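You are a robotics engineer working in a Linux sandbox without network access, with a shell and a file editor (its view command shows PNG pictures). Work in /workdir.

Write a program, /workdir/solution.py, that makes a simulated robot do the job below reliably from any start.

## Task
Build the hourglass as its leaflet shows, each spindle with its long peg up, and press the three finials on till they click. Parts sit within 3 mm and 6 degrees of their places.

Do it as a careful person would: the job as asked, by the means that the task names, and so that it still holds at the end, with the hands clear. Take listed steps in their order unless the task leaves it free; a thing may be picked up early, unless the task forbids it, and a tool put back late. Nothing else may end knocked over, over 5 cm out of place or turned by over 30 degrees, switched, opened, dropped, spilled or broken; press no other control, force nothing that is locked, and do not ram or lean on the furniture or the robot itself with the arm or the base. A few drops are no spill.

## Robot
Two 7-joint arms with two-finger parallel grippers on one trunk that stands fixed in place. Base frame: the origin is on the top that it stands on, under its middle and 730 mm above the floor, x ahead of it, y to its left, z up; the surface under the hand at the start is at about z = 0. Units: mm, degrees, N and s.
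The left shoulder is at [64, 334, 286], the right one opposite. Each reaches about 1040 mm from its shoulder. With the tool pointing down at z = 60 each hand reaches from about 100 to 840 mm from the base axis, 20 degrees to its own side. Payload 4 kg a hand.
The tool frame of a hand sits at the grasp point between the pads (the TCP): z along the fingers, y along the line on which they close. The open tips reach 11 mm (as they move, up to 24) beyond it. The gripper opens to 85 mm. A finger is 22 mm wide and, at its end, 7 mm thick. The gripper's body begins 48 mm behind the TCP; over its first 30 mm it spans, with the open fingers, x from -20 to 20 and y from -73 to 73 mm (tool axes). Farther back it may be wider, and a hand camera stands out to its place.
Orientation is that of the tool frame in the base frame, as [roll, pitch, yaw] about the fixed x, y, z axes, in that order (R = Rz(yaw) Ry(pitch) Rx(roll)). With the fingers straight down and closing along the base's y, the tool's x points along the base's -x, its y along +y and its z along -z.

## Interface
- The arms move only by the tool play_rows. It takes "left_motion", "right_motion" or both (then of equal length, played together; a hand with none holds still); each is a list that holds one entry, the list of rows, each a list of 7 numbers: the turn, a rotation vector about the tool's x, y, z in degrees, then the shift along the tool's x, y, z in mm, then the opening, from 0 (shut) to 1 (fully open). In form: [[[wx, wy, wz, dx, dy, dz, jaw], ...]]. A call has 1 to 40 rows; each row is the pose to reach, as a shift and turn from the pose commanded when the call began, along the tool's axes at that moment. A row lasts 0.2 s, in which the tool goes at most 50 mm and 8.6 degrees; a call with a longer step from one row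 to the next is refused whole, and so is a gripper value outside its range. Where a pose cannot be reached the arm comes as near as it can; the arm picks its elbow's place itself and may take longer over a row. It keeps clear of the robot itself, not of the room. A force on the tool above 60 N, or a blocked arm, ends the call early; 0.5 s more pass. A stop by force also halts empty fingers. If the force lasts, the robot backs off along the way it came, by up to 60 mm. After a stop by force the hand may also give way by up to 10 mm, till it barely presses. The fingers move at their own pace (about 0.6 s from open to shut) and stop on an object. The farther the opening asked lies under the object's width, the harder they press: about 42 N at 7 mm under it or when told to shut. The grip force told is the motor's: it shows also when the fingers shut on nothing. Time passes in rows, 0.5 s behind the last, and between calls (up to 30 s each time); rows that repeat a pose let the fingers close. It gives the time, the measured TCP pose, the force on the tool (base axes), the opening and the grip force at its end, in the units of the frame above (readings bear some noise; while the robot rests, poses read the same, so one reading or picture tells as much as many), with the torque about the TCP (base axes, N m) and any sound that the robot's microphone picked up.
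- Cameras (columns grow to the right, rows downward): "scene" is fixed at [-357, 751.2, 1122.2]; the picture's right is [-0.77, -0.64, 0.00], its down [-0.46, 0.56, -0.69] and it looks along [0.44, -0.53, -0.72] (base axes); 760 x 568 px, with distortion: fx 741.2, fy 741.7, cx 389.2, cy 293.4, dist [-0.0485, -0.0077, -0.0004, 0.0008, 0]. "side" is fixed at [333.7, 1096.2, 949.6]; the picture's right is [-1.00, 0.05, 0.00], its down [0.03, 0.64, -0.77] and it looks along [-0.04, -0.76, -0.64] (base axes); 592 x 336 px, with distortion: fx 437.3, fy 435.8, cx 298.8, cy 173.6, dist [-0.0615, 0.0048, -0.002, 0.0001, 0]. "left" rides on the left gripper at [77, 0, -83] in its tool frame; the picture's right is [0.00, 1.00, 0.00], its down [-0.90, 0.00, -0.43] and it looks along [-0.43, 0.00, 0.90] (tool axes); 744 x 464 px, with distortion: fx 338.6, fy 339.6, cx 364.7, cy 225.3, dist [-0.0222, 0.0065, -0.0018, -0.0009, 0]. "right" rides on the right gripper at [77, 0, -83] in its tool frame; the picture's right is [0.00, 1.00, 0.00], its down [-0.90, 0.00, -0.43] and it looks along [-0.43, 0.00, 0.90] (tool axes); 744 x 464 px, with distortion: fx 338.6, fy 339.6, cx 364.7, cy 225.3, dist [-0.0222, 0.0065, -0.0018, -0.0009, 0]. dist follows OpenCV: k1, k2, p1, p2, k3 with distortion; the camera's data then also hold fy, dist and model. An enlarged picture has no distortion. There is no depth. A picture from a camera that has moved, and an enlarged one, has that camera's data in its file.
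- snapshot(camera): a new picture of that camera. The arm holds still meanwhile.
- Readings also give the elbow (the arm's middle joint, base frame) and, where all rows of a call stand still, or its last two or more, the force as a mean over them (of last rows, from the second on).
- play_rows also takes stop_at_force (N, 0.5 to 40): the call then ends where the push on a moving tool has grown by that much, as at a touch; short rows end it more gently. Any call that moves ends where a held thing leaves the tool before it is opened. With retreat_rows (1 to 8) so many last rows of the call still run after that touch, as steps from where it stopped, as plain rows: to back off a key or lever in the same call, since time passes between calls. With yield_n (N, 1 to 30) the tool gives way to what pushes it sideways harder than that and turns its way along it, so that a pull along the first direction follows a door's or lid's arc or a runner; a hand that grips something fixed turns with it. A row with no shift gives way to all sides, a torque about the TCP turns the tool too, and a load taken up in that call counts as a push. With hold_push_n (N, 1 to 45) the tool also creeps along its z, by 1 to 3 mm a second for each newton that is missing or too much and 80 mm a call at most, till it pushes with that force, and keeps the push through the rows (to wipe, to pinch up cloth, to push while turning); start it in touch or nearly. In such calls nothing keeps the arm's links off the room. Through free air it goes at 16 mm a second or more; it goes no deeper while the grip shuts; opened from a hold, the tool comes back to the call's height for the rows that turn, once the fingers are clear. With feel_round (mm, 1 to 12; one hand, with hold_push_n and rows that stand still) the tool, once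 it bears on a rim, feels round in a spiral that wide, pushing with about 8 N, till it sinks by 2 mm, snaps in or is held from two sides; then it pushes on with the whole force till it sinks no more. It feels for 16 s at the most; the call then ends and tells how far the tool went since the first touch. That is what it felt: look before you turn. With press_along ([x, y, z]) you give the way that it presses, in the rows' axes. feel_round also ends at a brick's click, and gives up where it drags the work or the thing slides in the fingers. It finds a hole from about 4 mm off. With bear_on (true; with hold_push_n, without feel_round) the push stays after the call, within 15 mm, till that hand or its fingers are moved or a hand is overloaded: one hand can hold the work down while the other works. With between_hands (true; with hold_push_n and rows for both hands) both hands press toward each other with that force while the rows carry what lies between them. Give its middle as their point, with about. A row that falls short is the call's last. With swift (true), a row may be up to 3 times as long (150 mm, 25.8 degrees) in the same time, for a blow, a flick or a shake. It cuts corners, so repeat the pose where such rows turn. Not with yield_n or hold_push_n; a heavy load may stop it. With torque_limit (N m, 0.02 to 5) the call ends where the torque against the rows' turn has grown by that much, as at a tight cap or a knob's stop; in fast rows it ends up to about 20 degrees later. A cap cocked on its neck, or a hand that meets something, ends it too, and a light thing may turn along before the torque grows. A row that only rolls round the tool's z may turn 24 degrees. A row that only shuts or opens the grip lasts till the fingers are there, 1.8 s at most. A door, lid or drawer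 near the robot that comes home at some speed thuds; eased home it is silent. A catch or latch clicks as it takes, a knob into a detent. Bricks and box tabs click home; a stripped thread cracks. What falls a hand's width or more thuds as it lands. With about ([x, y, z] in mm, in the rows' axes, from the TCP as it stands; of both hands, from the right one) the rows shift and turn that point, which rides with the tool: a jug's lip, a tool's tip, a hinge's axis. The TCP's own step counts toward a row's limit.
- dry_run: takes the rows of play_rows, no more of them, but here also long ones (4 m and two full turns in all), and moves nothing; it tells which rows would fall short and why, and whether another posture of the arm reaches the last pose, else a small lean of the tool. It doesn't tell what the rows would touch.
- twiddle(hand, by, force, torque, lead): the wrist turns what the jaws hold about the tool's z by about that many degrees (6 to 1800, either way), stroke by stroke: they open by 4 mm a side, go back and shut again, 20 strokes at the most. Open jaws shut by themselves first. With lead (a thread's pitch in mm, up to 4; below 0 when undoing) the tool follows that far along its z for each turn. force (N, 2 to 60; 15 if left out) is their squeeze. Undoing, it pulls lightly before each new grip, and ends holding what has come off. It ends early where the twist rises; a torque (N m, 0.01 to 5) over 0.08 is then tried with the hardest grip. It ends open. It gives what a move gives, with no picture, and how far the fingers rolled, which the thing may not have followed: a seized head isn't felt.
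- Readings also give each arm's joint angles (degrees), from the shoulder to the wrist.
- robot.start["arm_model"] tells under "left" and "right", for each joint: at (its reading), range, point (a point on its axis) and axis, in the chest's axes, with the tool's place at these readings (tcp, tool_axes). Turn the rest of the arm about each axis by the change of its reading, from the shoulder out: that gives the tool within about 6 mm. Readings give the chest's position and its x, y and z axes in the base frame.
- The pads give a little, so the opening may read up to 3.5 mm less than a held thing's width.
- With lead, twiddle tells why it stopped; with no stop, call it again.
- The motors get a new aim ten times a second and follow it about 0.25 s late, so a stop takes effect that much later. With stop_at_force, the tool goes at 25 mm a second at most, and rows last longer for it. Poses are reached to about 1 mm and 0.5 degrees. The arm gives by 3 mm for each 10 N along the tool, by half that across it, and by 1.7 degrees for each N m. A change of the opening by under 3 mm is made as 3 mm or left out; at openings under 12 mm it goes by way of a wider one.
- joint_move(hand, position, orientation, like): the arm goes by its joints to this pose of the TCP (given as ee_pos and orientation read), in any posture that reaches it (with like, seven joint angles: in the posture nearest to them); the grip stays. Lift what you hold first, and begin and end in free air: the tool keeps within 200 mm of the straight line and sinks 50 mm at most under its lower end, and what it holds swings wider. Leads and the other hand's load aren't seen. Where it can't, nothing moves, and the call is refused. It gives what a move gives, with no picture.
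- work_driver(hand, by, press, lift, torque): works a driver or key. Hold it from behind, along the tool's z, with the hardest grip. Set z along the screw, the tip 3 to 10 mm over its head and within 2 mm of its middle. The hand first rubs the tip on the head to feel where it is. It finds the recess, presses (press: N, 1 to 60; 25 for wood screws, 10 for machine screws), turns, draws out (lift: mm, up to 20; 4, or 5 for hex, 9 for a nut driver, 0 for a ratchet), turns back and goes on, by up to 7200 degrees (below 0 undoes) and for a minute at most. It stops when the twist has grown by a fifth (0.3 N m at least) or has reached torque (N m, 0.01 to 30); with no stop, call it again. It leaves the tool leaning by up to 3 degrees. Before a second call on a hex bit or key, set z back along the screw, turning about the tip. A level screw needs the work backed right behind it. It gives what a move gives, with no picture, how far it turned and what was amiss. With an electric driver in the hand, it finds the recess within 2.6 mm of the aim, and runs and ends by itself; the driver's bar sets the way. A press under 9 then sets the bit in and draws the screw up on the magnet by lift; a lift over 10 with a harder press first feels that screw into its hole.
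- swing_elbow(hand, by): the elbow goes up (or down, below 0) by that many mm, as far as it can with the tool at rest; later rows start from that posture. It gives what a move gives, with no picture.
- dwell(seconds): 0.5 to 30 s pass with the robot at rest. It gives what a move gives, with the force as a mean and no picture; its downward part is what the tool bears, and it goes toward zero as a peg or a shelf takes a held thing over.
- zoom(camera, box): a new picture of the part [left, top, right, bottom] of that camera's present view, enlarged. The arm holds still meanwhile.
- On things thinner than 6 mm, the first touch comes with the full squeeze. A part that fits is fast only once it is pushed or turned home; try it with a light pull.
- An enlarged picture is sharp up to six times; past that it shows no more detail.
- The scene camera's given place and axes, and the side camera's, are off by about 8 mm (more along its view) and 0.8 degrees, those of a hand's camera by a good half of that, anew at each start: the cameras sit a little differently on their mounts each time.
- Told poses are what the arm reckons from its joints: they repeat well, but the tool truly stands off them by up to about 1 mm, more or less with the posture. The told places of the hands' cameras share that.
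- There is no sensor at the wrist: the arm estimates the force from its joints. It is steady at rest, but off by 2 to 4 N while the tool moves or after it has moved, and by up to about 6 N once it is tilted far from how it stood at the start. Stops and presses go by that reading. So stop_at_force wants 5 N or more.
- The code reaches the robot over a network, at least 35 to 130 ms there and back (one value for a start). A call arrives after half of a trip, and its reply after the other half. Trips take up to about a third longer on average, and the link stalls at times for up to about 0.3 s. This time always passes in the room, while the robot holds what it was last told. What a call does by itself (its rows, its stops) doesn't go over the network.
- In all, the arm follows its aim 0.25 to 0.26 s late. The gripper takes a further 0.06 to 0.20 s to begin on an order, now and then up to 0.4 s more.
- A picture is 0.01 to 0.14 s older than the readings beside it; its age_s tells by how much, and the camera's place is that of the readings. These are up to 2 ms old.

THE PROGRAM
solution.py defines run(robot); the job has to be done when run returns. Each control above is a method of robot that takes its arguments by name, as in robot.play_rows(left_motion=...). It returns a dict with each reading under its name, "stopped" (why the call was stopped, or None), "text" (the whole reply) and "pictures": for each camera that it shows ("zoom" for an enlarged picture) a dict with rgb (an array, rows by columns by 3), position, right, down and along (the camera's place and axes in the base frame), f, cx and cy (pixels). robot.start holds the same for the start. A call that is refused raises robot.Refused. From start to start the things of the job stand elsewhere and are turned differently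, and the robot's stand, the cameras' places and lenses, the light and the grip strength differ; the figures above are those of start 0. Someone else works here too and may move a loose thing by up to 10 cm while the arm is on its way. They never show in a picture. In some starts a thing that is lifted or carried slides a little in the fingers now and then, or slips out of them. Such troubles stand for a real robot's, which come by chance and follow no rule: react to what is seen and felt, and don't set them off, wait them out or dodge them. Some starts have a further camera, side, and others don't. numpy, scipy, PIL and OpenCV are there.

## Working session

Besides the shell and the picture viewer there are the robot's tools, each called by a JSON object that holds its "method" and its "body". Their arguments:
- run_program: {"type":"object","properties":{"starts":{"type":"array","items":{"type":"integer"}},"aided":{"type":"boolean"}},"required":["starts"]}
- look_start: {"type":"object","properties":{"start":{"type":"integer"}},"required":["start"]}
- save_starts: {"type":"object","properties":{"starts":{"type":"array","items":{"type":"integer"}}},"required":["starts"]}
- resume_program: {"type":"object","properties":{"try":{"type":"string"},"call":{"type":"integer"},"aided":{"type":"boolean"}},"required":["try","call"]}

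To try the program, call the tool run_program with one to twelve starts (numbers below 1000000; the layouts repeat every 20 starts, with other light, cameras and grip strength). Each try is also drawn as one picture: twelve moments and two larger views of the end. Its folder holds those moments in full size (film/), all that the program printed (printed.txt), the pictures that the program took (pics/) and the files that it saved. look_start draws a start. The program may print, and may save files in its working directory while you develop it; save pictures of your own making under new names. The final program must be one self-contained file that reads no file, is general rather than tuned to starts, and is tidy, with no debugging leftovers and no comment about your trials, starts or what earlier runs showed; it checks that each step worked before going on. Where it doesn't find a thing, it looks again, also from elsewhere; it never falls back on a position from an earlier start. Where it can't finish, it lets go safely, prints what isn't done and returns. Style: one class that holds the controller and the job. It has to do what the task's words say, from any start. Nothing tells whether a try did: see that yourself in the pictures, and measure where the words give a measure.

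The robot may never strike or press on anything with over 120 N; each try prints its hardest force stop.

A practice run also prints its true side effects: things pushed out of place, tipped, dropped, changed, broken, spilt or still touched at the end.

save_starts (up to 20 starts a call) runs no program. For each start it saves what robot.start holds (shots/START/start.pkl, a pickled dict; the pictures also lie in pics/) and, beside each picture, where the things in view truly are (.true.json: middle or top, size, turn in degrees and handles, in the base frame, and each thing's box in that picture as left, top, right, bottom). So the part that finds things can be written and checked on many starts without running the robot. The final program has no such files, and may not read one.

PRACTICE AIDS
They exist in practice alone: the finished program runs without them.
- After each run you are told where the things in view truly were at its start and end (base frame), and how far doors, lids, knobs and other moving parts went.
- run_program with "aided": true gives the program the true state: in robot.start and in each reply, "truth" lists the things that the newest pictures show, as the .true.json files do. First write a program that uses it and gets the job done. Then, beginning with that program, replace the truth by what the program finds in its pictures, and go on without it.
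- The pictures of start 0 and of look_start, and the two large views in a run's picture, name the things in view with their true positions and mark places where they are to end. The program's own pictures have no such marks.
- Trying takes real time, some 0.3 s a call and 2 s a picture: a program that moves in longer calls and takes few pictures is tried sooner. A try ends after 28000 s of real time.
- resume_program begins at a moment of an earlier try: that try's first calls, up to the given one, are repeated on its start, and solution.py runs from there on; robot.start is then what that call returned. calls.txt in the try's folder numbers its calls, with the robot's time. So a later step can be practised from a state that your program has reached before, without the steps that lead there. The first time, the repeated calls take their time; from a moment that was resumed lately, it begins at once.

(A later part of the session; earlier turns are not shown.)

```bash
cd /workdir && cat src/10_head.py src/15_shapes.py
```

```text
"""Builds the hourglass: cork seat, sand glass, three spindles, top and three finials on the foot.

Lengths are in mm and angles in degrees. A pose is a 4 x 4 matrix in the base frame. Every part is
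a solid of revolution; its own z runs along its axis and points up in the finished hourglass.
"""
import contextlib
import functools
import itertools
import re
from types import SimpleNamespace

import cv2
import numpy as np
from scipy.ndimage import gaussian_filter1d
from scipy.spatial import cKDTree
from scipy.spatial.transform import Rotation

HANDS = ('left', 'right')
OTHER = {'left': 'right', 'right': 'left'}
UP = np.array([0.0, 0.0, 1.0])

# The parts. Each has its origin in the middle of its underside; a spindle has it in its middle bead.
HOLE_CIRCLE = 45.0
FOOT_FACE, RECESS_FLOOR, SEAT_FLOOR, TOP_FACE = 22.0, 17.0, 5.0, 16.0
SHOULDER, SHORT_TIP, LONG_TIP, CRADLE_HEIGHT, CRADLE_FLOOR = 70.0, -81.0, 96.0, 21.0, 4.0
DISCS = ('foot', 'top')
COUNTS = {'foot': 1, 'seat': 1, 'glass': 1, 'spindle': 3, 'top': 1, 'finial': 3}
BULK = {  # cylinders that enclose a part: radius, from, to
    'foot': [(61, 0, 22)],
    'seat': [(19, 0, 14)],
    'glass': [(27, 10, 134), (14, 0, 144)],
    'spindle': [(9, -70, 70), (5, -81, 96)],
    'top': [(61, 0, 16), (14, 16, 32)],
    'finial': [(11, 0, 25)],
}
GRIP = {  # width between the pads, height of the point that they hold, its depth behind the tips, lowest place of a tip
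    'seat': (38, 14.5, 10, 6.5), 'glass': (53.5, 112, 18, 0), 'spindle': (17.5, 62, 10, -70), 'top': (27.5, 25, 10, 18.5),
    'finial': (21.5, 12, 10, 2),
}
DEPTH = {'seat': 5, 'glass': 9, 'spindle': 11, 'top': 26, 'finial': 10}  # how far a part sinks in, or onto, its hosts
HOSTS = {'seat': ['foot'], 'glass': ['foot', 'seat'], 'spindle': ['foot'], 'top': ['foot', 'spindle', 'glass'],
         'finial': ['top', 'spindle']}
ATTEMPTS = 20  # actions that one step of the leaflet may take
TILTS = (0, 12, -12, 24, -24, 36, -36, 46, -46)

# The hand in its tool frame, without the fingers, as balls: x, y, z, radius.
HAND_BALLS = [(0, 0, -275, 50), (0, 0, -235, 44), (0, 0, -195, 42), (0, 0, -160, 42), (0, 0, -125, 43),
              (0, 18, -76, 29), (0, -18, -76, 29), (58, 30, -155, 28), (58, 0, -155, 28), (58, -30, -155, 28),
              (80, 0, -99, 24), (-44, 0, -101, 26)]
JAW_SPAN = 85.0

CAMERA_SLACK = np.array([4, 4, 8, 0.6, 0.6, 0.6])  # how far its told place and turn may be off
TRUSTED = 30  # the edges of a view err together: they count as no more than so many
HEADINGS = np.array([[np.cos(angle), np.sin(angle)] for angle in np.radians(range(-123, 124, 3))])  # of possible walls
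SILL_DEPTH, SILL_LOW, SILL_HIGH = 80, 390, 475  # how far a window sill may stand out from a wall, and between which heights
STATIONS = np.c_[[450, 400, 100, 130, 130, 550, 380, 80, 300], [50, 450, 600, 180, -150, -300, -550, -650, -900], np.zeros(9)]


# ---------------------------------------------------------------------------------------- geometry

def turn(vector):
    """Rotation matrix, or matrices, of rotation vectors in degrees."""
    return Rotation.from_rotvec(vector, degrees=True).as_matrix()


def pose_of(place=(0, 0, 0), rotation=np.eye(3)):
    pose = np.eye(4)
    pose[:3, :3], pose[:3, 3] = rotation, place
    return pose


def spin(angle):
    """A turn about z, as a pose."""
    return pose_of(rotation=turn([0, 0, angle]))


def shifted(pose, by):
    return pose_of(pose[:3, 3] + by, pose[:3, :3])


def carry_over(pose, points):
    return np.asarray(points, float) @ pose[:3, :3].T + pose[:3, 3]


def unit(vector):
    return vector / np.linalg.norm(vector, axis=-1, keepdims=True)


def axes_from(z, x):
    """The rotation with this z and with its x as near as may be to the given one."""
    z = unit(np.asarray(z, float))
    y = unit(np.cross(z, x))
    return np.c_[np.cross(y, z), y, z]


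def angle_between(a, b):
    return np.degrees(np.arccos(np.clip(unit(a) @ unit(b), -1, 1)))


def gap_between(a, b):
    """Shift and turn from one pose to another, in the axes of the first."""
    step = np.linalg.inv(a) @ b
    return step[:3, 3], Rotation.from_matrix(step[:3, :3]).as_rotvec(degrees=True)


def yaw_of(pose):
    return np.degrees(np.arctan2(pose[1, 0], pose[0, 0]))


def cylinder(name, pose, radius, low, high):
    return name, pose @ pose_of([0, 0, (low + high) / 2]), (0, 0, (high - low) / 2, radius)


def block(name, low, high, pose=np.eye(4)):
    low, high = np.array(low, float), np.array(high, float)
    return name, pose @ pose_of((low + high) / 2), (*np.abs(high - low) / 2, 0)


def distance_to_solid(points, solid):
    """Signed distance of points from an upright cylinder or a block."""
    _, pose, size = solid
    over = np.abs((points - pose[:3, 3]) @ pose[:3, :3]) - size[:3]
    x, y, z = over[..., 0], over[..., 1], over[..., 2]
    flat = np.hypot(np.maximum(x, 0), np.maximum(y, 0)) + np.minimum(np.maximum(x, y), 0) - size[3]
    return np.hypot(np.maximum(flat, 0), np.maximum(z, 0)) + np.minimum(np.maximum(flat, z), 0)


# -------------------------------------------------------------------------------------- kinematics

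def arm_from_model(model, chest):
    """The arm stretched out: the steps from joint to joint, and which way each joint turns."""
    rotation, shift, points, axes = np.eye(3), np.zeros(3), [], []
    for point, axis, reading in zip(np.array(model['point']), unit(np.array(model['axis'])), model['at']):
        points.append(rotation @ point + shift)
        axes.append(rotation @ axis)
        back = turn(-reading * axis)
        shift, rotation = rotation @ (point - back @ point) + shift, rotation @ back
    points = np.array(points + [rotation @ model['tcp'] + shift]) + chest
    return SimpleNamespace(
        steps=np.diff(points, axis=0, prepend=0), signs=np.round(np.sum(axes, axis=1)), limits=np.array(model['range']),
        tool=np.round(rotation @ np.array(model['tool_axes']).T), shoulder=np.r_[points[0, :2], points[1, 2]],
        lengths=np.diff(points[1::2, 2]))


def joint_turns(joint, angles):
    """The joints turn about z and y by turns."""
    i, k = ((0, 1), (2, 0))[joint % 2]
    rotations = np.tile(np.eye(3), (len(angles), 1, 1))
    rotations[:, i, i] = rotations[:, k, k] = np.cos(angles)
    rotations[:, k, i], rotations[:, i, k] = np.sin(angles), -np.sin(angles)
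    return rotations


def forward(arm, postures):
    """Tool poses, joint places and joint axes of a stack of postures."""
    angles = np.radians(np.atleast_2d(postures)) * arm.signs
    rotation, place, places, axes = np.tile(np.eye(3), (len(angles), 1, 1)), 0, [], []
    for joint in range(7):
        place = place + rotation @ arm.steps[joint]
        places.append(place)
        axes.append(rotation[:, :, 2 - joint % 2] * arm.signs[joint])
        rotation = rotation @ joint_turns(joint, angles[:, joint])
    tools = np.tile(np.eye(4), (len(angles), 1, 1))
    tools[:, :3, :3], tools[:, :3, 3] = rotation @ arm.tool, place + rotation @ arm.steps[7]
    return tools, np.stack(places, 1), np.stack(axes, 1)


def follow(arm, postures, goals, rounds=5):
    """The nearest postures that put the tool at the goals, and whether they get there."""
    for _ in range(rounds):
        tools, places, axes = forward(arm, postures)
        twist = Rotation.from_matrix(goals[:, :3, :3] @ tools[:, :3, :3].transpose(0, 2, 1)).as_rotvec()
        miss = np.c_[goals[:, :3, 3] - tools[:, :3, 3], 300 * twist]
        effect = np.concatenate([np.cross(axes, tools[:, None, :3, 3] - places), 300 * axes], 2)
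        pull = np.linalg.solve(effect.transpose(0, 2, 1) @ effect + 25 * np.eye(6), miss[..., None])
        postures = postures + np.clip(np.degrees(effect @ pull)[..., 0], -20, 20)
    return postures, np.linalg.norm(miss, axis=1) < 1


def rough_postures(arm, goals, swings=np.arange(-80, 81, 20)):
    """Postures for each goal with the elbow swung round, and the index of the goal of each."""
    upper, fore, hand = arm.lengths
    reach = goals[:, :3, 3] - hand * goals[:, :3, 2] - arm.shoulder
    span = np.linalg.norm(reach, axis=1)
    within = np.flatnonzero((span > upper - fore + 1) & (span < upper + fore - 1))
    grid = np.meshgrid(within, np.radians(swings), [1, -1], [1, -1], indexing='ij')
    index, swing, lean, cock = (values.ravel() for values in grid)
    along, span = unit(reach[index]), span[index, None]
    side = unit(np.cross(UP, along) + 1e-9)
    out = np.cross(along, side) * np.cos(swing)[:, None] + side * np.sin(swing)[:, None]
    ahead = (upper ** 2 - fore ** 2 + span ** 2) / (2 * span)
    elbow = along * ahead + out * np.sqrt(upper ** 2 - ahead ** 2)
    rotation, angles = np.tile(np.eye(3), (len(index), 1, 1)), []
    for link, sign in ((elbow, lean), (along * span - elbow, 1), (goals[index, :3, 2], cock)):
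        x, y, z = np.einsum('nji,nj->in', rotation, unit(link))
        angles += [np.arctan2(sign * y, sign * x), sign * np.arccos(np.clip(z, -1, 1))]
        rotation = rotation @ joint_turns(0, angles[-2]) @ joint_turns(1, angles[-1])
    rest = rotation.transpose(0, 2, 1) @ goals[index, :3, :3] @ arm.tool.T
    angles.append(np.arctan2(rest[:, 1, 0], rest[:, 0, 0]))
    return np.degrees(np.stack(angles, 1)) * arm.signs, index


def joint_room(arm, postures):
    """How far each joint is from its nearer end."""
    return np.minimum(postures - arm.limits[:, 0], arm.limits[:, 1] - postures)


def awkwardness(arm, postures):
    """The cost of being near a joint's end, or near a stretched elbow or wrist."""
    ends = np.maximum([25, 15, 25, 12, 25, 15, 25] - joint_room(arm, postures), 0).sum(1)
    return 2 * ends + np.maximum(25 - np.abs(postures[:, 5]), 0) + 2 * np.maximum(25 - postures[:, 3], 0)


def tip_reach(opening):
    """How far the finger tips stand beyond the TCP: they swing on 57 mm links."""
    return np.sqrt(57 ** 2 - (opening / 2 - 7) ** 2) - 32.8


def hand_balls(opening, load=None):
    """The hand as balls in the tool frame, and which of them are finger tips or the held part."""
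    half, tip = opening / 2, tip_reach(opening)
    links = [(0, side * y, z, radius) for side in (1, -1) for y, z, radius in
             ((51 + half / 6, -75, 21), (half + 26, tip - 52, 19), (half + 9, tip - 44, 17))]
    tips = [(x, side * (half + 6.5), tip - back, 8) for side in (1, -1) for x in (5, -5) for back in (7, 18, 29)]
    if load is not None:
        tips += [(*carry_over(load.pose, ball[:3]), ball[3]) for ball in part_balls(load.kind)]
    balls = np.array(HAND_BALLS + links + tips, float)
    return balls, np.arange(len(balls)) >= len(balls) - len(tips)


def finger_blocks(tool, opening):
    """The fingers as blocks, to tell what they hide."""
    half, tip = opening / 2, tip_reach(opening)
    return [block('finger', [-width, side * (half + near), tip - far], [width, side * (half + out), tip - back], tool)
            for side in (1, -1) for width, near, out, back, far in ((11.5, 0.3, 14, -1, 40), (19, 0, 45, 38, 90))]


def centre_of(kind, pose):
    return carry_over(pose, [0, 0, np.mean(BULK[kind][0][1:])])


def overlapping(*parts):
    """Whether two parts would take up the same room."""
    return any(distance_to_solid(centre_of(one.kind, one.pose), cylinder('', two.pose, *BULK[two.kind][0])) < 5
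               for one, two in itertools.permutations(parts))


def part_balls(kind):
    radius, low, high = BULK[kind][0]
    if kind == 'top':
        return [(*turn([0, 0, angle]) @ [47, 0, 7], 16) for angle in range(0, 360, 30)]
    low, high = (SHORT_TIP, LONG_TIP) if kind == 'spindle' else (low, high)
    count = int(np.ceil((high - low) / radius / 1.5))
    return [(0, 0, z, radius + 1) for z in np.linspace(low, high, 2 * count + 1)[1::2]]


def lowest_tip(tool, width):
    """The height of the lowest corner of the finger tips."""
    corners = [[x, y, tip_reach(width)] for x in (-11, 11) for y in (-width / 2 - 7, width / 2 + 7)]
    return carry_over(tool, corners)[:, 2].min()


def grasp_on(kind, tilt, height=None):
    """The tool's pose on a part. At tilt 0 it comes from the upper end; it tilts about the closing line."""
    width, usual, depth, lowest = GRIP[kind]
    rotation = np.diag([1.0, -1, -1]) @ turn([0, tilt, 0])
    tool = pose_of(UP * (height or usual) - rotation[:, 2] * (tip_reach(width) - depth), rotation)
    return shifted(tool, UP * max(lowest - lowest_tip(tool, width), 0)) if abs(tilt) <= 90 and not height else tool


def grasps_on(kind):
    """The grasps to pick a part up with, the plainest first, each with a cost for how far it is from that."""
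    if kind == 'spindle':
        return [(cost + 3 * abs(lean), grasp_on(kind, side * (90 + lean), height))
                for height, cost in ((-7.5, 0), (-62, 100), (62, 400)) for lean in (0, 24, -24) for side in (1, -1)]
    return [(2 * abs(tilt), spin(angle) @ grasp_on(kind, tilt)) for tilt in TILTS + (90, -90, 134, -134, 180)
            for angle in (range(0, 120, 15) if kind == 'top' else [0])]


def aligned(kind, pose, like):
    """A part's pose, turned about its axis as near to another as its symmetry allows."""
    if kind in DISCS:
        return max((pose @ spin(angle) for angle in (0, 120, 240)), key=lambda turned: turned[:3, 0] @ like[:3, 0])
    return pose_of(pose[:3, 3], axes_from(pose[:3, 2], like[:3, 0]))


def aligned_grasp(rest, roll, load):
    """The tool's pose with which a held part takes a rest, with the closing line level."""
    across = np.linalg.inv(load.pose)[:3, 1]
    return rest @ spin(roll + 90 - np.degrees(np.arctan2(across[1], across[0]))) @ np.linalg.inv(load.pose)


def gaps_to_balls(centres, radii, others, other_radii):
    """The least gap between each set of balls and some further balls."""
    squares = (centres ** 2).sum(2)[..., None] + (others ** 2).sum(1) - 2 * centres @ others.T
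    return (np.sqrt(np.maximum(squares, 0)) - radii[:, None] - other_radii).min((1, 2))



# -------------------------------------------------------------------------------------------- shapes

def mirrored(half, about):
    return [(radius, 2 * about - height) for radius, height in reversed(half)] + half


TURNING = [(8.9, 0.7), (8, 2.8), (6.5, 4.5), (6.6, 5.3), (7.8, 9.2), (8.5, 13.8), (8.1, 19.1), (6.6, 27.7), (5.5, 34.4),
           (5.2, 41.5), (5.7, 43.7), (7.3, 45.3), (8.3, 47), (8.3, 48.6), (7.5, 50.2), (6, 51.6), (8.9, 53.7), (8.9, 69.8),
           (4.9, 69.8)]
BULB = [(3.4, 72.1), (8.4, 77.6), (14.7, 84.2), (20.7, 93.5), (25.5, 104.3), (26.9, 112), (25.7, 120.1), (22.2, 127.3),
        (14, 133.7), (13.8, 143), (12.9, 144), (0, 144)]
MOULDING = [(60.6, -14), (61.2, -11), (60.7, -8.2), (59.7, -6.6), (58.1, -5.4), (59.2, -2.4), (57.6, 0)]
PROFILES = {  # radius and height, from the middle of the underside round to the middle of the upper side
    'foot': [(0, 4), (56.3, 4.2), (59.1, 5.9), *np.add(MOULDING, [0, FOOT_FACE]), (20.1, 22), (19.1, 21), (19.1, 17.1), (0, 17)],
    'top': [(0, 0), (58, 0), *np.add(MOULDING, [0, TOP_FACE]), (20, 16), (13.7, 18), (13.8, 27), (12.5, 30.8), (0, 32)],
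    'seat': [(0, 0), (17.8, 0), (18.8, 0.8), (18.9, 14), (15.4, 14), (14.4, 12.9), (14.5, 5), (0, 5)],
    'glass': mirrored(BULB, 72),
    'sand': [(0, 9.5), (12.2, 9.5), (21.2, 17.5), (24.2, 23.4), (25.7, 32.3), (0, 44.6)],
    'spindle': [(0, -81), (3.6, -81), (4.9, -79.9), *mirrored(TURNING, 0), (4.9, 94.4), (3.4, 95.7), (0, 95.7)],
    'finial': [(0, 0), (10, 0), (10.7, 0.5), (10.9, 9.1), (8.7, 10.5), (9.7, 13), (10.2, 16), (9.3, 19.8), (7.2, 22.9),
               (3.6, 24.8), (0, 25)],
    'blind hole': [(7, 22), (5.95, 22), (5.05, 21.1)],
    'through hole': [(7, 16), (5.45, 16), (5.45, 15)],
}
HOLES = [spin(angle) @ pose_of([HOLE_CIRCLE, 0, 0]) for angle in (0, 120, 240)]
DETAILS = {'foot': [('blind hole', hole) for hole in HOLES], 'top': [('through hole', hole) for hole in HOLES],
           'glass': [('sand', np.eye(4))]}
OPAQUE = {'glass': 'sand'}
LEAFLET = [  # the steps in their order: a kind of part and its place on the foot
    ('seat', pose_of(UP * RECESS_FLOOR)),
    ('glass', pose_of(UP * (RECESS_FLOOR + SEAT_FLOOR))),
    *(('spindle', shifted(hole, UP * (FOOT_FACE + SHOULDER))) for hole in HOLES),
    ('top', pose_of(UP * (FOOT_FACE + 2 * SHOULDER))),
    *(('finial', shifted(hole, UP * (FOOT_FACE + 2 * SHOULDER + TOP_FACE))) for hole in HOLES),
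]

SHADES = {  # least and greatest warmth, rosiness and lightness against the table
    'foot': ((0.08, 0.03, -1.3), (0.85, 0.35, 0.4)), 'top': ((0.08, 0.03, -1.3), (0.85, 0.35, 0.4)),
    'seat': ((0.35, -0.2, -0.8), (1.1, -0.01, 0.4)), 'finial': ((0.45, -0.1, -1), (1.4, 0.15, 0.4)),
    'spindle': ((0.12, -0.25, -0.25), (0.65, -0.03, 1.5)), 'glass': ((-1, -0.15, -0.6), (-0.08, 0.15, 1)),
}
LEAST_SHARE = {'foot': 0.42, 'top': 0.45, 'seat': 0.48, 'glass': 0.38, 'spindle': 0.5, 'finial': 0.52}
GOOD_SHARE = {'top': 0.65, 'seat': 0.65, 'glass': 0.5, 'spindle': 0.65, 'finial': 0.7}
RESTS = {  # how a part may lie on the table: the height of its origin and its tilt, the usual way first
    'foot': [(0, 0)], 'top': [(0, 0)], 'seat': [(0, 0), (14, 180), (19, 90)], 'glass': [(0, 0), (27, 90)],
    'spindle': [(CRADLE_HEIGHT, 90), (9, 90)], 'finial': [(0, 0), (11, 90)],
}


def at_rest(kind, pose):
    """A pose set exactly to the rest that it is close to, if there is one."""
    axis, centre = pose[:3, 2], centre_of(kind, pose)
    for height, tilt in RESTS[kind]:
        rotation = axes_from(turn([0, 0, np.degrees(np.arctan2(axis[1], axis[0]))]) @ turn([0, tilt, 0]) @ UP, pose[:3, 0])
        rest = pose_of(UP * height, rotation)
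        step = centre - centre_of(kind, rest)
        if abs(step[2]) < 3.5 and angle_between(axis, rotation[:, 2]) < 200 / np.ptp(BULK[kind][0][1:] + (2 * BULK[kind][0][0],)):
            return shifted(rest, step * [1, 1, 0])
    return pose


@functools.cache
def rings_of(shape):
    corners = cv2.convexHull(np.array(PROFILES[shape], np.float32))[:, 0]
    return np.concatenate([turn([[0, 0, angle] for angle in range(0, 360, 15)]) @ [radius, 0, height] for radius, height in corners])


@functools.cache
def surface_of(shape):
    """Samples of a profile's sides, samples of its rims, and a map of what lies inside it."""
    profile = np.array(PROFILES[shape], float)
    steps = np.diff(profile, axis=0)
    normals, spacing = unit(steps[:, ::-1] * [1, -1]), 0.8 + profile[:, 0].max() / 35
    sides = [(*start + step * share, *normal) for start, step, normal in zip(profile, steps, normals) if normal[0]
             for share in np.linspace(0, 1, 2 * int(np.ceil(np.linalg.norm(step) / spacing)) + 1)[1::2]]
    rims = [(*corner, angle, *before, *after) for corner, before, after in zip(profile[1:], normals, normals[1:])
            for angle in np.linspace(0, 2 * np.pi, int(2 * np.pi * corner[0] / spacing), endpoint=False)]
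    inside = cv2.fillPoly(np.zeros((1000, 260), np.uint8), [np.round((profile + [0, 100]) * 4).astype(np.int32)], 1)
    return np.array(sides).T, np.array(rims).T, inside > 0


def within(shape, pose, points):
    x, y, z = np.moveaxis((points - pose[:3, 3]) @ pose[:3, :3], -1, 0)
    return surface_of(shape)[2][np.clip(4 * z + 400.5, 0, 999).astype(int), np.minimum(4 * np.hypot(x, y) + 0.5, 259).astype(int)]


def edges_of(shape, pose, eye):
    """Points on the outlines and creases that a shape turns to an eye, and the way across each."""
    sides, rims, _ = surface_of(shape)
    eye = (eye - pose[:3, 3]) @ pose[:3, :3]
    bearing, reach = np.arctan2(eye[1], eye[0]), np.hypot(eye[0], eye[1]) + 1e-6

    def ring(radius, height, angle):
        return np.c_[radius * np.cos(angle), radius * np.sin(angle), height]

    radius, height, out, up = sides
    cosine = (radius - up / out * (eye[2] - height)) / reach
    radius, height, out, up, cosine = np.tile(np.vstack([sides, cosine])[:, np.abs(cosine) < 1], 2)
    angle = bearing + np.arccos(cosine) * np.repeat([1, -1], len(cosine) // 2)
    points, across = ring(radius, height, angle), ring(out, up, angle)
    radius, height, angle, *normals = rims
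    first, second = (out * (reach * np.cos(angle - bearing) - radius) + up * (eye[2] - height) > 0
                     for out, up in (normals[:2], normals[2:]))
    sharp = normals[0] * normals[2] + normals[1] * normals[3] < 0.77
    corners, outward = ring(radius, height, angle), ring(normals[0] + normals[2], normals[1] + normals[3], angle)
    square = unit(np.cross(ring(1, 0 * angle, angle + np.pi / 2), eye - corners))
    square *= np.sign((square * outward).sum(1, keepdims=True) + 1e-9)
    shown = (first != second) | (first & sharp)
    points, across, outward = np.r_[points, corners[shown]], np.r_[across, square[shown]], np.r_[across, unit(outward[shown])]
    return carry_over(pose, points), across @ pose[:3, :3].T, outward @ pose[:3, :3].T
```

```bash
cd /workdir && cat src/20_vision.py src/22_fit.py
```

```text
# ------------------------------------------------------------------------------------------ pictures

def camera_pose(picture):
    axes = np.array([picture['right'], picture['down'], picture['along']]).T
    return pose_of(picture['position'], Rotation.from_matrix(axes).as_matrix())


def lens_of(picture):
    return np.array([[picture['f'], 0, picture['cx']], [0, picture.get('fy', picture['f']), picture['cy']], [0, 0, 1]])


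def view_of(picture):
    """A picture without distortion, as warmth (red over blue), rosiness (both over green) and lightness."""
    lens, rgb = lens_of(picture), np.asarray(picture['rgb'], np.float32)
    maps = cv2.initUndistortRectifyMap(lens, np.array(picture.get('dist', [0.0] * 5)), None, lens, rgb.shape[1::-1], 5)
    logs = np.log(np.maximum(cv2.remap(rgb, *maps, cv2.INTER_CUBIC, borderMode=cv2.BORDER_REPLICATE), 0) + 6)
    shades = logs @ np.array([[1, 1, 1 / 3], [0, -2, 1 / 3], [-1, 1, 1 / 3]], np.float32)
    return SimpleNamespace(lens=lens, pose=camera_pose(picture), shades=shades)


def project(view, points):
    seen = (points - view.pose[:3, 3]) @ view.pose[:3, :3] @ view.lens.T
    return seen[..., :2] / np.maximum(seen[..., 2:], 1)


def rays(view, pixels):
    """Directions in the base frame, one unit deep each."""
    return np.concatenate([pixels, np.ones_like(pixels[..., :1])], -1) @ (view.pose[:3, :3] @ np.linalg.inv(view.lens)).T


def on_level(view, pixels, height):
    along = rays(view, pixels)
    return view.pose[:3, 3] + along * (height - view.pose[2, 3]) / np.minimum(along[..., 2:], -1e-3)


def in_picture(view, pixels):
    return ((pixels > 2) & (pixels < np.array(view.shades.shape[1::-1]) - 3)).all(-1)


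def shows(view, points):
    """Whether a view takes in each point, clear of the robot."""
    pixels = project(view, points)
    inside = in_picture(view, pixels)
    inside[inside] = ~view.blind[tuple(pixels[inside].astype(int).T[::-1])]
    return inside


def covered_by(view, centres, radii):
    """The pixels that these balls hide."""
    height, width = view.shades.shape[:2]
    along = unit(rays(view, np.dstack(np.meshgrid(np.arange(1.5, width, 4), np.arange(1.5, height, 4)))))
    ranges = np.linalg.norm(centres - view.pose[:3, 3], axis=1)
    out = ranges > radii + 10
    covered = along @ (centres[out] - view.pose[:3, 3]).T > np.sqrt(ranges[out] ** 2 - radii[out] ** 2)
    return cv2.resize(covered.any(2).astype(np.uint8), (width, height), interpolation=cv2.INTER_NEAREST) > 0


def stereo_points(view, others):
    """The points of the room that a view and some others from nearby places agree on."""
    def texture(view):
        light = cv2.GaussianBlur(view.shades[..., 2], (0, 0), 1)
        return (light - cv2.GaussianBlur(light, (0, 0), 5)) * ~view.blind

    def pooled(values):
        return cv2.GaussianBlur(values, (0, 0), 3)

    fixed, nearness = texture(view)[::2, ::2], np.linspace(1 / 1400, 1 / 140, 90)
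    power, scores = pooled(fixed ** 2), np.zeros((len(nearness), *fixed.shape), np.float32)
    for other in others:
        moving, step = texture(other), np.linalg.inv(other.pose) @ view.pose
        for score, value in zip(scores, nearness):
            warp = other.lens @ (step[:3, :3] + np.outer(step[:3, 3], [0, 0, value])) @ np.linalg.inv(view.lens)
            warped = cv2.warpPerspective(moving, warp * [2, 2, 1], fixed.shape[::-1],
                                         flags=cv2.INTER_LINEAR | cv2.WARP_INVERSE_MAP)
            score += pooled(fixed * warped) / np.sqrt(power * pooled(warped ** 2) + 1e-12) / len(others)
    peak = scores.argmax(0).clip(1, len(nearness) - 2)
    before, best, after = (np.take_along_axis(scores, peak[None] + side, 0)[0] for side in (-1, 0, 1))
    rival = np.where(np.abs(np.arange(len(nearness))[:, None, None] - peak) > 3, scores, -1).max(0)
    sure = (best > 0.72) & (1 - rival > 2 * (1 - best) + 0.05) & ~view.blind[::2, ::2]
    levels = np.where(sure, 16 * (peak + summit(before, best, after)), 0).astype(np.int16)
    rows, columns = np.nonzero(cv2.filterSpeckles(levels, 0, 80, 12)[0])
    depths = 1 / np.interp(levels[rows, columns] / 16, np.arange(len(nearness)), nearness)
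    return view.pose[:3, 3] + rays(view, 2.0 * np.c_[columns, rows]) * depths[:, None]


def summit(before, here, after):
    """Where a parabola through three neighbouring values peaks."""
    return np.clip((before - after) / (2 * (before + after - 2 * here) - 1e-9), -1, 1)


def against_table(view):
    """The shades of a view less those of the table round about."""
    gain, zero = np.array([100, 100, 40], np.float32), np.array([128, 128, 0], np.float32)
    coarse = np.clip(view.shades * gain + zero, 0, 255).astype(np.uint8)
    coarse[view.blind] = np.median(coarse[~view.blind], 0)
    window = int(min(40 * view.lens[0, 0] / view.pose[2, 3], 60)) * 2 + 1
    table = cv2.resize(cv2.medianBlur(coarse[::4, ::4], window), view.blind.shape[::-1])
    return (cv2.GaussianBlur(view.shades, (0, 0), 1) - (table - zero) / gain) * ~view.blind[..., None]


def blobs_in(view):
    """Patches that stand out from the table: the convex outline and the shade of each."""
    shades = against_table(view)
    warmth, rose = shades[..., 0], cv2.GaussianBlur(shades[..., 1], (0, 0), 1.5)
    for mask in (warmth > 0.12, warmth > 0.22, warmth > 0.4, warmth > 0.65, rose > 0.05, rose < -0.05,
                 warmth < -0.08, warmth < -0.2):
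        mask = cv2.morphologyEx(mask.astype(np.uint8), cv2.MORPH_OPEN, np.ones((3, 3)))
        count, labels, boxes, _ = cv2.connectedComponentsWithStats(mask)
        for label, (left, top, width, height, area) in enumerate(boxes[1:], 1):
            if area > 30:
                rows, columns = np.nonzero(labels[top:top + height, left:left + width] == label) + np.array([[top], [left]])
                outline = cv2.convexHull(np.c_[columns, rows].astype(np.float32))[:, 0]
                if area > 0.4 * cv2.contourArea(outline) > 0:
                    yield outline, np.median(shades[rows, columns], 0)


def outline_of(view, kind, pose):
    """The convex outline of what is opaque of a part."""
    return cv2.convexHull(project(view, carry_over(pose, rings_of(OPAQUE.get(kind, kind)))).astype(np.float32))[:, 0]


def middle_of(outline):
    moments = cv2.moments(outline)
    return np.array([moments['m10'], moments['m01']]) / max(moments['m00'], 1e-6)


def sightings(view, wanted):
    """The poses in which parts would look like the blobs of a view: overlap, kind, pose, best first.

    wanted: for each kind, the rests to try.
    """
    found = []
    for outline, shade in blobs_in(view):
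        middle, area = middle_of(outline), cv2.contourArea(outline)
        for kind, rests in wanted.items():
            if not ((shade > SHADES[kind][0]) & (shade < SHADES[kind][1])).all():
                continue
            for height, tilt in rests:
                flat = on_level(view, outline, height)[:, :2]
                lengthwise = np.linalg.svd(flat - flat.mean(0))[2][0]
                turns = [0, 180] if kind == 'spindle' else range(0, 360, 15) if 10 < tilt < 170 else [0]
                for angle in np.degrees(np.arctan2(lengthwise[1], lengthwise[0])) + np.array(turns):
                    pose = pose_of(on_level(view, middle, height), turn([0, 0, angle]) @ turn([0, tilt, 0]))
                    for _ in range(3):
                        expected = outline_of(view, kind, pose)
                        pose[:3, 3] = on_level(view, project(view, pose[:3, 3]) + middle - middle_of(expected), height)
                        if not 0.3 < cv2.contourArea(expected) / area < 3:
                            break
                    else:
                        common = cv2.intersectConvexConvex(expected, outline)[0]
                        found.append((common / (area + cv2.contourArea(expected) - common), kind, pose))
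    return sorted((sighting for sighting in found if sighting[0] > 0.6), key=lambda sighting: -sighting[0])


def turned_to_holes(view, kind, pose):
    """A disc's pose, turned so that its holes lie on the darkest spots."""
    angles = np.arange(0, 360, 1.5)
    spots = [[HOLE_CIRCLE + x, y, FOOT_FACE if kind == 'foot' else TOP_FACE] for x in (-2, 0, 2) for y in (-2, 0, 2)]
    pixels = project(view, np.array([carry_over(pose @ spin(angle), spots) for angle in angles])).astype(np.float32)
    light = cv2.remap(view.shades[..., 2], pixels, None, cv2.INTER_LINEAR, borderMode=cv2.BORDER_REPLICATE).mean(1)
    light -= (np.roll(light, 9) + np.roll(light, -9)) / 2
    return pose @ spin(angles[light.reshape(3, -1).sum(0).argmin()])


def visible_edges(view, bodies, screens):
    """The edges of bodies (kind, pose) that neither they nor the screens hide."""
    eye = view.pose[:3, 3]
    shapes = [(shape, pose @ place) for kind, pose in bodies for shape, place in [(kind, np.eye(4))] + DETAILS.get(kind, [])]
    points, across, outward = (np.concatenate(column) for column in zip(*(edges_of(*shape, eye) for shape in shapes)))
    ways = (points + 0.4 * outward)[:, None] + unit(eye - points)[:, None] * (0.08 * np.arange(3, 50)[:, None] ** 2)
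    shown = in_picture(view, project(view, points))
    for kind, pose in bodies + screens:
        shown[shown] = ~within(OPAQUE.get(kind, kind), pose, ways[shown]).any(1)
    for _, pose, size in view.fingers:
        start, ends = ((place - pose[:3, 3]) @ pose[:3, :3] for place in (eye, points))
        shares = (np.array([[[-1]], [[1]]]) * size[:3] - start) / (ends - start + 1e-9)
        shown &= shares.min(0).max(1) > np.minimum(shares.max(0).min(1), 1)
    return points[shown], across[shown]


def nearest_steps(view, points, across, reach):
    """How far across each edge the picture shows a step in shade, and how well that step suits."""
    pixel = np.linalg.norm(points - view.pose[:3, 3], axis=1).mean() / view.lens[0, 0]
    blur = max(pixel, reach / 3, 0.2)
    reach = max(reach, pixel)
    offsets = np.arange(-(count := int(5 * reach / blur) + 6), count + 1) * blur / 2
    along = np.cross(across, unit(points - view.pose[:3, 3]))
    lines = points[:, None] + across[:, None] * offsets[:, None]
    shades = cv2.blur(view.shades, (size := 2 * int(0.5 * blur / pixel + 0.4) + 1, size))
    samples = sum(cv2.remap(shades, project(view, lines + side * along[:, None]).astype(np.float32), None,
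                            cv2.INTER_LINEAR, borderMode=cv2.BORDER_REPLICATE) for side in (-0.5, 0, 0.5)) / 3
    slope = np.linalg.norm(gaussian_filter1d(samples, 1.5, axis=1, order=1) * [6, 6, 4], axis=2)
    before, here, after = slope[:, :-2], slope[:, 1:-1], slope[:, 2:]
    places = offsets[1:-1] + blur / 2 * summit(before, here, after)
    faint = 0.04 + 2 * np.quantile(slope, 0.3)
    suits = (here >= before) * (here > after) * here ** 2 / (here ** 2 + faint ** 2) * np.exp(-(places / reach) ** 2 / 2)
    best = (suits * here ** 0.5).argmax(1)[:, None]
    return np.take_along_axis(places, best, 1)[:, 0], np.take_along_axis(suits, best, 1)[:, 0]


def nudge(frame, twist):
    """The move of a shift and a turn that are given in a frame."""
    return frame @ pose_of(twist[:3], turn(twist[3:])) @ np.linalg.inv(frame)


def effects_of(frame, view, points, across):
    """How far points go across their edges for each shift and turn of a body in its frame, and of the camera."""
    return np.hstack([sign * np.c_[across @ axes[:3, :3], np.radians(np.cross(points - axes[:3, 3], across)) @ axes[:3, :3]]
                      for sign, axes in ((1, frame), (-1, view.pose))])


def corrected(view, change):
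    """A view with its camera shifted and turned on its mount."""
    return SimpleNamespace(**vars(view) | {'pose': view.pose @ nudge(np.eye(4), change)})


def settle(change, spread, effects, misses, weights):
    """A least squares step: the change that mends the misses and keeps within its spread."""
    weighted = (effects * spread).T * weights
    return change + spread * np.linalg.solve(weighted @ effects * spread + np.eye(12), weighted @ misses - change / spread)


def fit_bodies(views, bodies, pose, slack, screens=(), reach=3.0, frame=None):
    """Moves bodies (kind, place within the pose) as one till their edges lie on those of the views.

    slack: how far they may shift along, and turn about, the axes of the frame (the base's axes at the first body's
    centre, if none is given). The views tell the same of their camera.
    Gives the new pose, the camera's correction, and the count and the share of the edges that were found.
    """
    frame = pose_of(centre_of(bodies[0][0], pose @ bodies[0][1])) if frame is None else frame
    change = np.zeros(12)
    for reach in np.r_[np.geomspace(reach, 0.5, 5), 0.5, 0.5]:
        moved, rows = nudge(frame, change[:6]) @ pose, []
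        for view in (corrected(view, change[6:]) for view in views):
            points, across = visible_edges(view, [(kind, moved @ place) for kind, place in bodies], list(screens))
            if len(points) < 15:
                return SimpleNamespace(pose=pose, correction=np.zeros(6), count=0, share=0.0)
            rows.append((effects_of(frame, view, points, across), *nearest_steps(view, points, across, reach)))
        effects, misses, found = map(np.concatenate, zip(*rows))
        weights = found / reach ** 2 * min(TRUSTED * len(views) / len(found), 1)
        change = settle(change, np.r_[slack, views[0].slack], effects, misses, weights)
    return SimpleNamespace(pose=nudge(frame, change[:6]) @ pose, correction=change[6:], count=len(found), share=found.mean())


def fit_part(views, kind, pose, *arguments, **options):
    """The fit of one part, with the evidence that it is there: above zero, it is."""
    fit = fit_bodies(views, [(kind, np.eye(4))], pose, *arguments, **options)
    fit.kind, fit.evidence = kind, (fit.share - LEAST_SHARE[kind]) * fit.count / len(views)
    return fit


def fit_camera(views, kind, poses):
    """The fit of a camera's correction to views of a part on the table, given the pose that each view alone suggests."""
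    frame, slack, rows = pose_of(poses[0][:3, 3]), (20, 20, 0.02, 0.02, 0.02, 4), []
    for view, pose in zip(views, poses):
        points, across, _ = edges_of(kind, poses[0], view.pose[:3, 3])
        misses = ((carry_over(pose @ np.linalg.inv(poses[0]), points) - points) * across).sum(1)
        rows.append((effects_of(frame, view, points, across), misses, np.full(len(points), 10 / len(points))))
    change = settle(np.zeros(12), np.r_[slack, CAMERA_SLACK], *map(np.concatenate, zip(*rows)))
    pose, correction = nudge(frame, change[:6]) @ poses[0], change[6:]
    for reach in (4, 3, 2):
        moved = [corrected(view, correction) for view in views]
        pose = turned_to_holes(moved[0], kind, pose) if kind in DISCS else pose
        fit = fit_part(moved, kind, at_rest(kind, pose), slack, reach=reach)
        pose, correction = fit.pose, correction + fit.correction
    fit.correction = correction
    return fit
```

```bash
cd /workdir && cat src/30_motion.py
```

```text
class HourglassBuilder:
    """Finds the parts, moves the arms and puts the hourglass together.

    A move or a check that fails raises RuntimeError; the step is then taken up again from where things stand.
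    """

    def __init__(self, robot):
        self.robot = robot
        self.state = dict(robot.start)
        chest = np.array(self.state['chest position'])
        self.arms = {hand: arm_from_model(self.state['arm_model'][hand], chest) for hand in HANDS}
        self.jaw = dict.fromkeys(HANDS, JAW_SPAN)
        self.load = dict.fromkeys(HANDS)
        self.parts, self.serial = [], itertools.count(1)
        self.last_seen, self.clicks, self.setbacks, self.vain_searches, self.foot_confirmed = {}, 0, 0, 0, False
        self.cradle, self.bumps, self.cloud, self.clutter = [], [], np.zeros((0, 3)), None
        self.ground, (self.walls, self.sills, self.farthest) = 0, np.zeros((3, len(HEADINGS)))
        self.mount = {hand: np.linalg.inv(self.tool(hand)) @ camera_pose(robot.start['pictures'][hand]) for hand in HANDS}
        self.correction = {}
        self.random = np.random.default_rng(0)

    # ------------------------------------------------------------------------------------ readings

    def call(self, control, **arguments):
        """Calls a control of the robot, keeps its readings, and notices clicks and lost parts."""
        reply = getattr(self.robot, control)(**arguments)
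        self.state.update(reply)
        self.clicks += bool(re.search('heard:.*(snap|click)', reply['text']))
        for hand, load in self.load.items():
            if load and (self.width(hand) < 4 or f'({hand} hand): the held thing left' in (reply['stopped'] or '')):
                self.load[hand], load.part.pose = None, self.tool(hand) @ load.pose
                self.strike_off(load.part)
                raise RuntimeError(f'the {load.kind} has slipped out of the {hand} hand')
        return reply

    def tool(self, hand):
        rotation = Rotation.from_euler('xyz', self.state[hand + '_orientation'], degrees=True).as_matrix()
        return pose_of(self.state[hand + '_ee_pos'], rotation)

    def posture(self, hand):
        return np.array(self.state[hand + '_joint angles'])

    def width(self, hand):
        return self.state[hand + '_width']

    # --------------------------------------------------------------------------------- bookkeeping

    def note(self, kind, pose):
        """Enters a part. It gets a place when it is built in."""
        part = SimpleNamespace(kind=kind, name=f'{kind} {next(self.serial)}', pose=pose, place=None, stray=False, clicked=False)
        self.parts.append(part)
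        if kind == 'foot':
            part.place = np.eye(4)
        if kind == 'spindle' and abs(pose[2, 3] - CRADLE_HEIGHT) < 1e-3:
            self.cradle.append(block('cradle', [-25, -68, 0], [25, 68, 17],
                                     pose_of(pose[:3, 3] * [1, 1, 0], axes_from(UP, np.cross(pose[:3, 2], UP)))))
        return part

    def strike_off(self, part):
        self.parts = [other for other in self.parts if other is not part]
        self.last_seen[part.kind] = centre_of(part.kind, part.pose)

    def missing(self):
        return [kind for kind, count in COUNTS.items() if sum(part.kind == kind for part in self.parts) < count]

    def built(self):
        return [part for part in self.parts if part.place is not None]

    def part_at(self, place):
        return next((part for part in self.built() if np.allclose(part.place, place)), None)

    def foot(self):
        return self.part_at(np.eye(4))

    def move_assembly(self, pose):
        for part in self.built():
            part.pose = pose @ part.place

    # ------------------------------------------------------------------------------- keeping clear

    def distance_to_walls(self, points):
        """How far points lie inside the room, as far as that is known along each heading."""
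        reach, heights = points[..., :2] @ HEADINGS.T, points[..., 2]
        beside, over = (self.sills - reach).min(-1), np.maximum(SILL_LOW - heights, heights - SILL_HIGH)
        return np.minimum((self.walls - reach).min(-1), np.hypot(np.maximum(beside, 0), np.maximum(over, 0)))

    def trunk(self):
        """The parts of the robot that don't move: the camera stand and the base of each arm."""
        pole = pose_of([10, 0, 85], turn([0, -14, 0]))
        solids = [cylinder('stand', np.eye(4), 50, 0, 70), block('stand', [-105, -28, 55], [86, 28, 102]),
                  cylinder('stand', pole, 26, 0, 650), cylinder('stand', pole, 110, 650, 950)]
        for hand, arm in self.arms.items():
            solids += [cylinder(hand, pose_of(arm.shoulder), *bulk) for bulk in ((50, -286, -70), (64, -70, 50))]
        return solids

    def solids(self):
        """Everything that stands still, as cylinders and blocks."""
        held = [load.part.name for load in self.load.values() if load]
        parts = [cylinder(part.name, part.pose, *bulk) for part in self.parts if part.name not in held
                 for bulk in BULK[part.kind]]
        return [block('table', [-2000, -2000, -100], [2000, 2000, self.ground])] + self.trunk() + parts + self.cradle + self.bumps

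    def balls(self, hand, postures, opening, load):
        """The moving part of an arm as balls: centres, radii, and which of them are finger tips or the held part."""
        tools, places, _ = forward(self.arms[hand], postures)
        shoulder, elbow, wrist = places[:, 1, None], places[:, 3, None], places[:, 5, None]
        links = np.concatenate([shoulder + (elbow - shoulder) * np.linspace(0.3, 1, 6)[:, None],
                                elbow + (wrist - elbow) * np.linspace(0.2, 1, 5)[:, None]], 1)
        local, tips = hand_balls(opening or (GRIP[load.kind][0] if load else 0), load)
        centres = np.concatenate([links, local[:, :3] @ tools[:, :3, :3].transpose(0, 2, 1) + tools[:, None, :3, 3]], 1)
        radii = np.r_[50, 50, 50, 52, 56, 58, 54, 48, 44, 48, 52, local[:, 3]]
        return centres, radii, np.r_[np.zeros(links.shape[1], bool), tips]

    def arm_now(self, hand):
        centres, radii, _ = self.balls(hand, self.posture(hand), self.jaw[hand], self.load[hand])
        return centres[0], radii

    def clearance(self, hand, postures, opening, load, touch=(), other=None):
        """The least gap for each posture. Tips may touch the things named; other: balls of the other arm."""
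        centres, radii, tips = self.balls(hand, postures, opening, load)
        least = (self.distance_to_walls(centres) - radii).min(1)
        for solid in self.solids():
            if not (load and solid[0] == load.part.name):
                some = ~tips if solid[0] in touch else slice(8 if solid[0] == hand else 0, None)
                least = np.minimum(least, (distance_to_solid(centres[:, some], solid) - radii[some]).min(1))
        if self.clutter:
            least = np.minimum(least, (self.clutter.query(centres, distance_upper_bound=120)[0] - radii).min(1) - 8)
        own = np.linalg.norm(centres[:, 12:, None] - centres[:, None, :3], axis=3) - radii[12:, None] - radii[:3]
        least = np.minimum(least, own.min((1, 2)) - 25)
        if other is not None:
            least = np.minimum(least, gaps_to_balls(centres, radii, *other))
        return least

    # ------------------------------------------------------------------------------------ planning

    def plan(self, hand, strokes, opening, load=None, touch=(), costs=0.0, other=None, least=3.0):
        """Chooses among strokes, each a list of tool poses, and finds the postures for it.

        Returns None if no stroke is both within reach and clear. After setbacks it tries other and tighter ones.
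        """
        if not len(strokes):
            return None
        arm, strokes, daring = self.arms[hand], np.array(strokes), min(self.setbacks, 6)
        least, costs = least - daring, costs + self.random.uniform(0, 15 * daring, len(strokes))
        postures, index = rough_postures(arm, strokes[:, -1])
        keep = joint_room(arm, postures).min(1) > -5
        postures, index = postures[keep], index[keep]
        track, cost = np.zeros((len(index), 0, 7)), costs[index]
        for step in reversed(range(strokes.shape[1])):
            if not len(index):
                return None
            postures, arrived = follow(arm, postures, strokes[index, step])
            track = np.concatenate([postures[:, None], track], 1)
            keep = arrived & (joint_room(arm, postures) > [8, 5, 8, 3, 8, 5, 8]).all(1)
            postures, index, track, cost = postures[keep], index[keep], track[keep], cost[keep]
        if not len(index):
            return None
        cost = cost + np.max([awkwardness(arm, track[:, step]) for step in range(track.shape[1])], 0)
        cost += np.abs(track[:, 0] - self.posture(hand)) @ [0.12, 0.12, 0.12, 0.05, 0.08, 0.08, 0.04]
        cost += np.maximum(620 - forward(arm, track[:, -1])[1][:, 3, 2], 0) / 8
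        best = None
        for batch in np.array_split(np.argsort(cost), 1 + len(cost) // 150):
            if best and best.cost < cost[batch[0]]:
                break
            gaps = self.clearance(hand, track[batch].reshape(-1, 7), opening, load, touch, other).reshape(len(batch), -1)
            total = cost[batch] + 2.5 * np.maximum(30 - gaps.min(1), 0) + 2 * np.maximum(30 - gaps[:, 0], 0)
            total[(gaps.min(1) < least) | (gaps[:, 0] < least + 6)] = np.inf
            pick = np.argmin(total)
            if total[pick] < (best.cost if best else np.inf):
                chosen = batch[pick]
                best = SimpleNamespace(hand=hand, cost=total[pick], poses=strokes[index[chosen]], track=track[chosen],
                                       opening=opening, load=load)
        return best

    def detours(self, hand, start, goal, trees):
        """Stacks of postures to go round by: straight above the way, then ever farther off it and off the ways found."""
        arm = self.arms[hand]
        line = np.tile(np.linspace(start, goal, 5), (5, 1))
        raised = forward(arm, line)[0]
        raised[:, 2, 3] += np.repeat([30, 60, 100, 150, 220], 5)
        postures, arrived = follow(arm, line, raised, 8)
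        yield postures[arrived]
        for spread in (8, 15, 25, 40, 60):
            yield start + (goal - start) * self.random.uniform(0, 1, (120, 1)) + self.random.normal(0, spread, (120, 7))
            reached = [way[-1] for way in min(trees, key=len)]
            yield self.random.choice(reached, 120) + self.random.normal(0, spread / 2, (120, 7))

    def route(self, hand, goal, margin):
        """Postures that lead to the goal along clear straight lines in joint space, or None."""
        arm, start, other = self.arms[hand], self.posture(hand), self.arm_now(OTHER[hand])

        def gaps(postures):
            return self.clearance(hand, postures, self.jaw[hand], self.load[hand], other=other)

        ends = np.array([start, goal])
        at_ends = gaps(ends)

        def clear(a, b):
            line = np.linspace(a, b, 2 + int(np.abs(b - a) @ [1, 1, 0.8, 0.8, 0.5, 0.5, 0.2] / 3))
            wanted = np.minimum(margin, (at_ends - 3 + np.abs(line[:, None] - ends).max(2) * margin / 50).min(1))
            return all((gaps(line[some]) >= wanted[some]).all() for some in (slice(None, None, 6), slice(None)))

        def length(*way):
            return np.linalg.norm(np.diff(way, axis=0) * [1, 1, 1, 1, 0.7, 0.7, 0.3], axis=1).sum()

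        def reach(tree, via):
            nearest = sorted(tree[1:], key=lambda way: length(way[-1], via))[:2]
            return next((way + [via] for way in tree[:1] + nearest if clear(way[-1], via)), None)

        if clear(start, goal):
            return [goal]
        trees = [[start]], [[goal]]
        for vias in self.detours(hand, start, goal, trees):
            vias = vias[joint_room(arm, vias).min(1) > 6]
            for via in sorted(vias[gaps(vias) > margin + 5], key=lambda via: length(start, via, goal))[:25] if len(vias) else []:
                leaving, arriving = (reach(tree, via) for tree in trees)
                if leaving and arriving:
                    return leaving[1:] + arriving[-2::-1]
                for tree, way in zip(trees, (leaving, arriving)):
                    tree += [way] if way else []
        return None

    # -------------------------------------------------------------------------------------- moving

    def joint_move(self, hand, posture):
        tool = forward(self.arms[hand], posture)[0][0]
        angles = Rotation.from_matrix(tool[:3, :3]).as_euler('xyz', degrees=True)
        return self.call('joint_move', hand=hand, position=tool[:3, 3].tolist(), orientation=angles.tolist(),
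                         like=posture.tolist())

    def hop(self, hand, goal, depth=0):
        """A straight move in joint space, in pieces so short that the tool hardly leaves its chord."""
        start = self.posture(hand)
        places = forward(self.arms[hand], np.linspace(start, goal, 11))[0][:, :3, 3]
        bulge = np.linalg.norm(places - np.linspace(places[0], places[-1], 11), axis=1).max()
        if depth > 3 or (bulge < 90 and places[:, 2].min() > places[[0, -1], 2].min() - 30):
            with contextlib.suppress(self.robot.Refused):
                if self.joint_move(hand, goal)['stopped']:
                    self.back_off(hand, start)
                return
            if depth > 2:
                raise RuntimeError(f'the {hand} arm refuses its way')
        self.hop(hand, (start + goal) / 2, depth + 1)
        self.hop(hand, goal, depth + 1)

    def back_off(self, hand, posture):
        """Takes a blocked arm back the way it came. What it met high up is a fixture, to keep clear of."""
        if self.tool(hand)[2, 3] > 300:
            self.bumps.append(cylinder('bump', self.tool(hand), 60, -130, 20))
        with contextlib.suppress(self.robot.Refused):
            self.joint_move(hand, posture)
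        raise RuntimeError(f'the {hand} arm was blocked')

    def swept_by(self, plan):
        centres, radii, _ = self.balls(plan.hand, plan.track, plan.opening, plan.load)
        return centres.reshape(-1, 3), np.tile(radii, len(centres))

    def in_the_way(self, plan):
        """Whether the other arm stands in the way of a planned stroke."""
        centres, radii = self.arm_now(OTHER[plan.hand])
        return gaps_to_balls(centres[None], radii, *self.swept_by(plan))[0] < 45

    def park(self, hand, keep_off=None):
        """Raises an arm to a resting place on its own side."""
        side = np.sign(self.arms[hand].shoulder[1])
        spots = list(itertools.product((150, 240, 330, 440), side * np.array([100, 200, 300, 430, 580]), (400, 520, 640)))
        poses = [[pose_of(spot, axes_from(-UP, x))] for spot in spots for x in ([1, 0, 0], [0, 1, 0], [0, -1, 0])]
        costs = np.repeat([abs(abs(y) - 430) / 10 for _, y, _ in spots], 3)
        other = self.arm_now(OTHER[hand])
        if keep_off is not None:
            other = np.r_[other[0], keep_off[0]], np.r_[other[1], keep_off[1] + 25]
        plan = self.plan(hand, poses, self.jaw[hand], self.load[hand], costs=costs, other=other, least=10)
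        if not plan:
            raise RuntimeError(f'there is no resting place for the {hand} arm')
        self.travel(plan, make_room=False)

    def travel(self, plan, make_room=True):
        """Brings an arm to the start of a planned stroke; the other arm makes room."""
        hand = plan.hand
        if make_room and self.in_the_way(plan):
            self.park(OTHER[hand], self.swept_by(plan))
        way = self.route(hand, plan.track[0], 25)
        if not way and make_room:
            sweep = np.r_[np.linspace(self.posture(hand), plan.track[0], 6), plan.track]
            self.park(OTHER[hand], self.swept_by(SimpleNamespace(**vars(plan) | {'track': sweep})))
            way = self.route(hand, plan.track[0], 25)
        way = way or self.route(hand, plan.track[0], 12)
        if not way:
            raise RuntimeError(f'there is no clear way for the {hand} arm')
        for posture in way:
            self.hop(hand, posture)

    def slide(self, hand, goal=None, pace=30.0, opening=None, wait=0, **options):
        """Moves the tool along a straight line, by pace mm a row, and sets the fingers."""
        if opening is not None:
            self.jaw[hand] = opening
        shift, twist = np.zeros((2, 3)) if goal is None else gap_between(self.tool(hand), goal)
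        count = int(np.clip(np.ceil(max(np.linalg.norm(shift) / pace, np.linalg.norm(twist) / 6)), 1, 40 - wait))
        shares = np.minimum(np.arange(1, count + wait + 1) / count, 1)
        rows = [[*(twist * share).tolist(), *(shift * share).tolist(), self.jaw[hand] / JAW_SPAN] for share in shares]
        return self.call('play_rows', **{hand + '_motion': [rows]}, **options)

    def rise(self, hand, by):
        self.slide(hand, shifted(self.tool(hand), UP * by), pace=15)

    def lower(self, hand, goal, above, beyond=0.0):
        """Lines the tool up above a goal and lowers it till it is there or touches. Returns the height left."""
        for pose, pace in ((shifted(goal, UP * above), 5), (shifted(goal, UP * above), 5), (shifted(goal, -UP * beyond), 3)):
            if self.slide(hand, pose, pace, stop_at_force=10)['stopped']:
                break
        return self.tool(hand)[2, 3] - goal[2, 3]

    def bear_down(self, hand, push, goal=None, **options):
        down = self.tool(hand)[:3, :3].T @ -UP
        self.slide(hand, goal, wait=4, hold_push_n=push, press_along=down.tolist(), **options)
```

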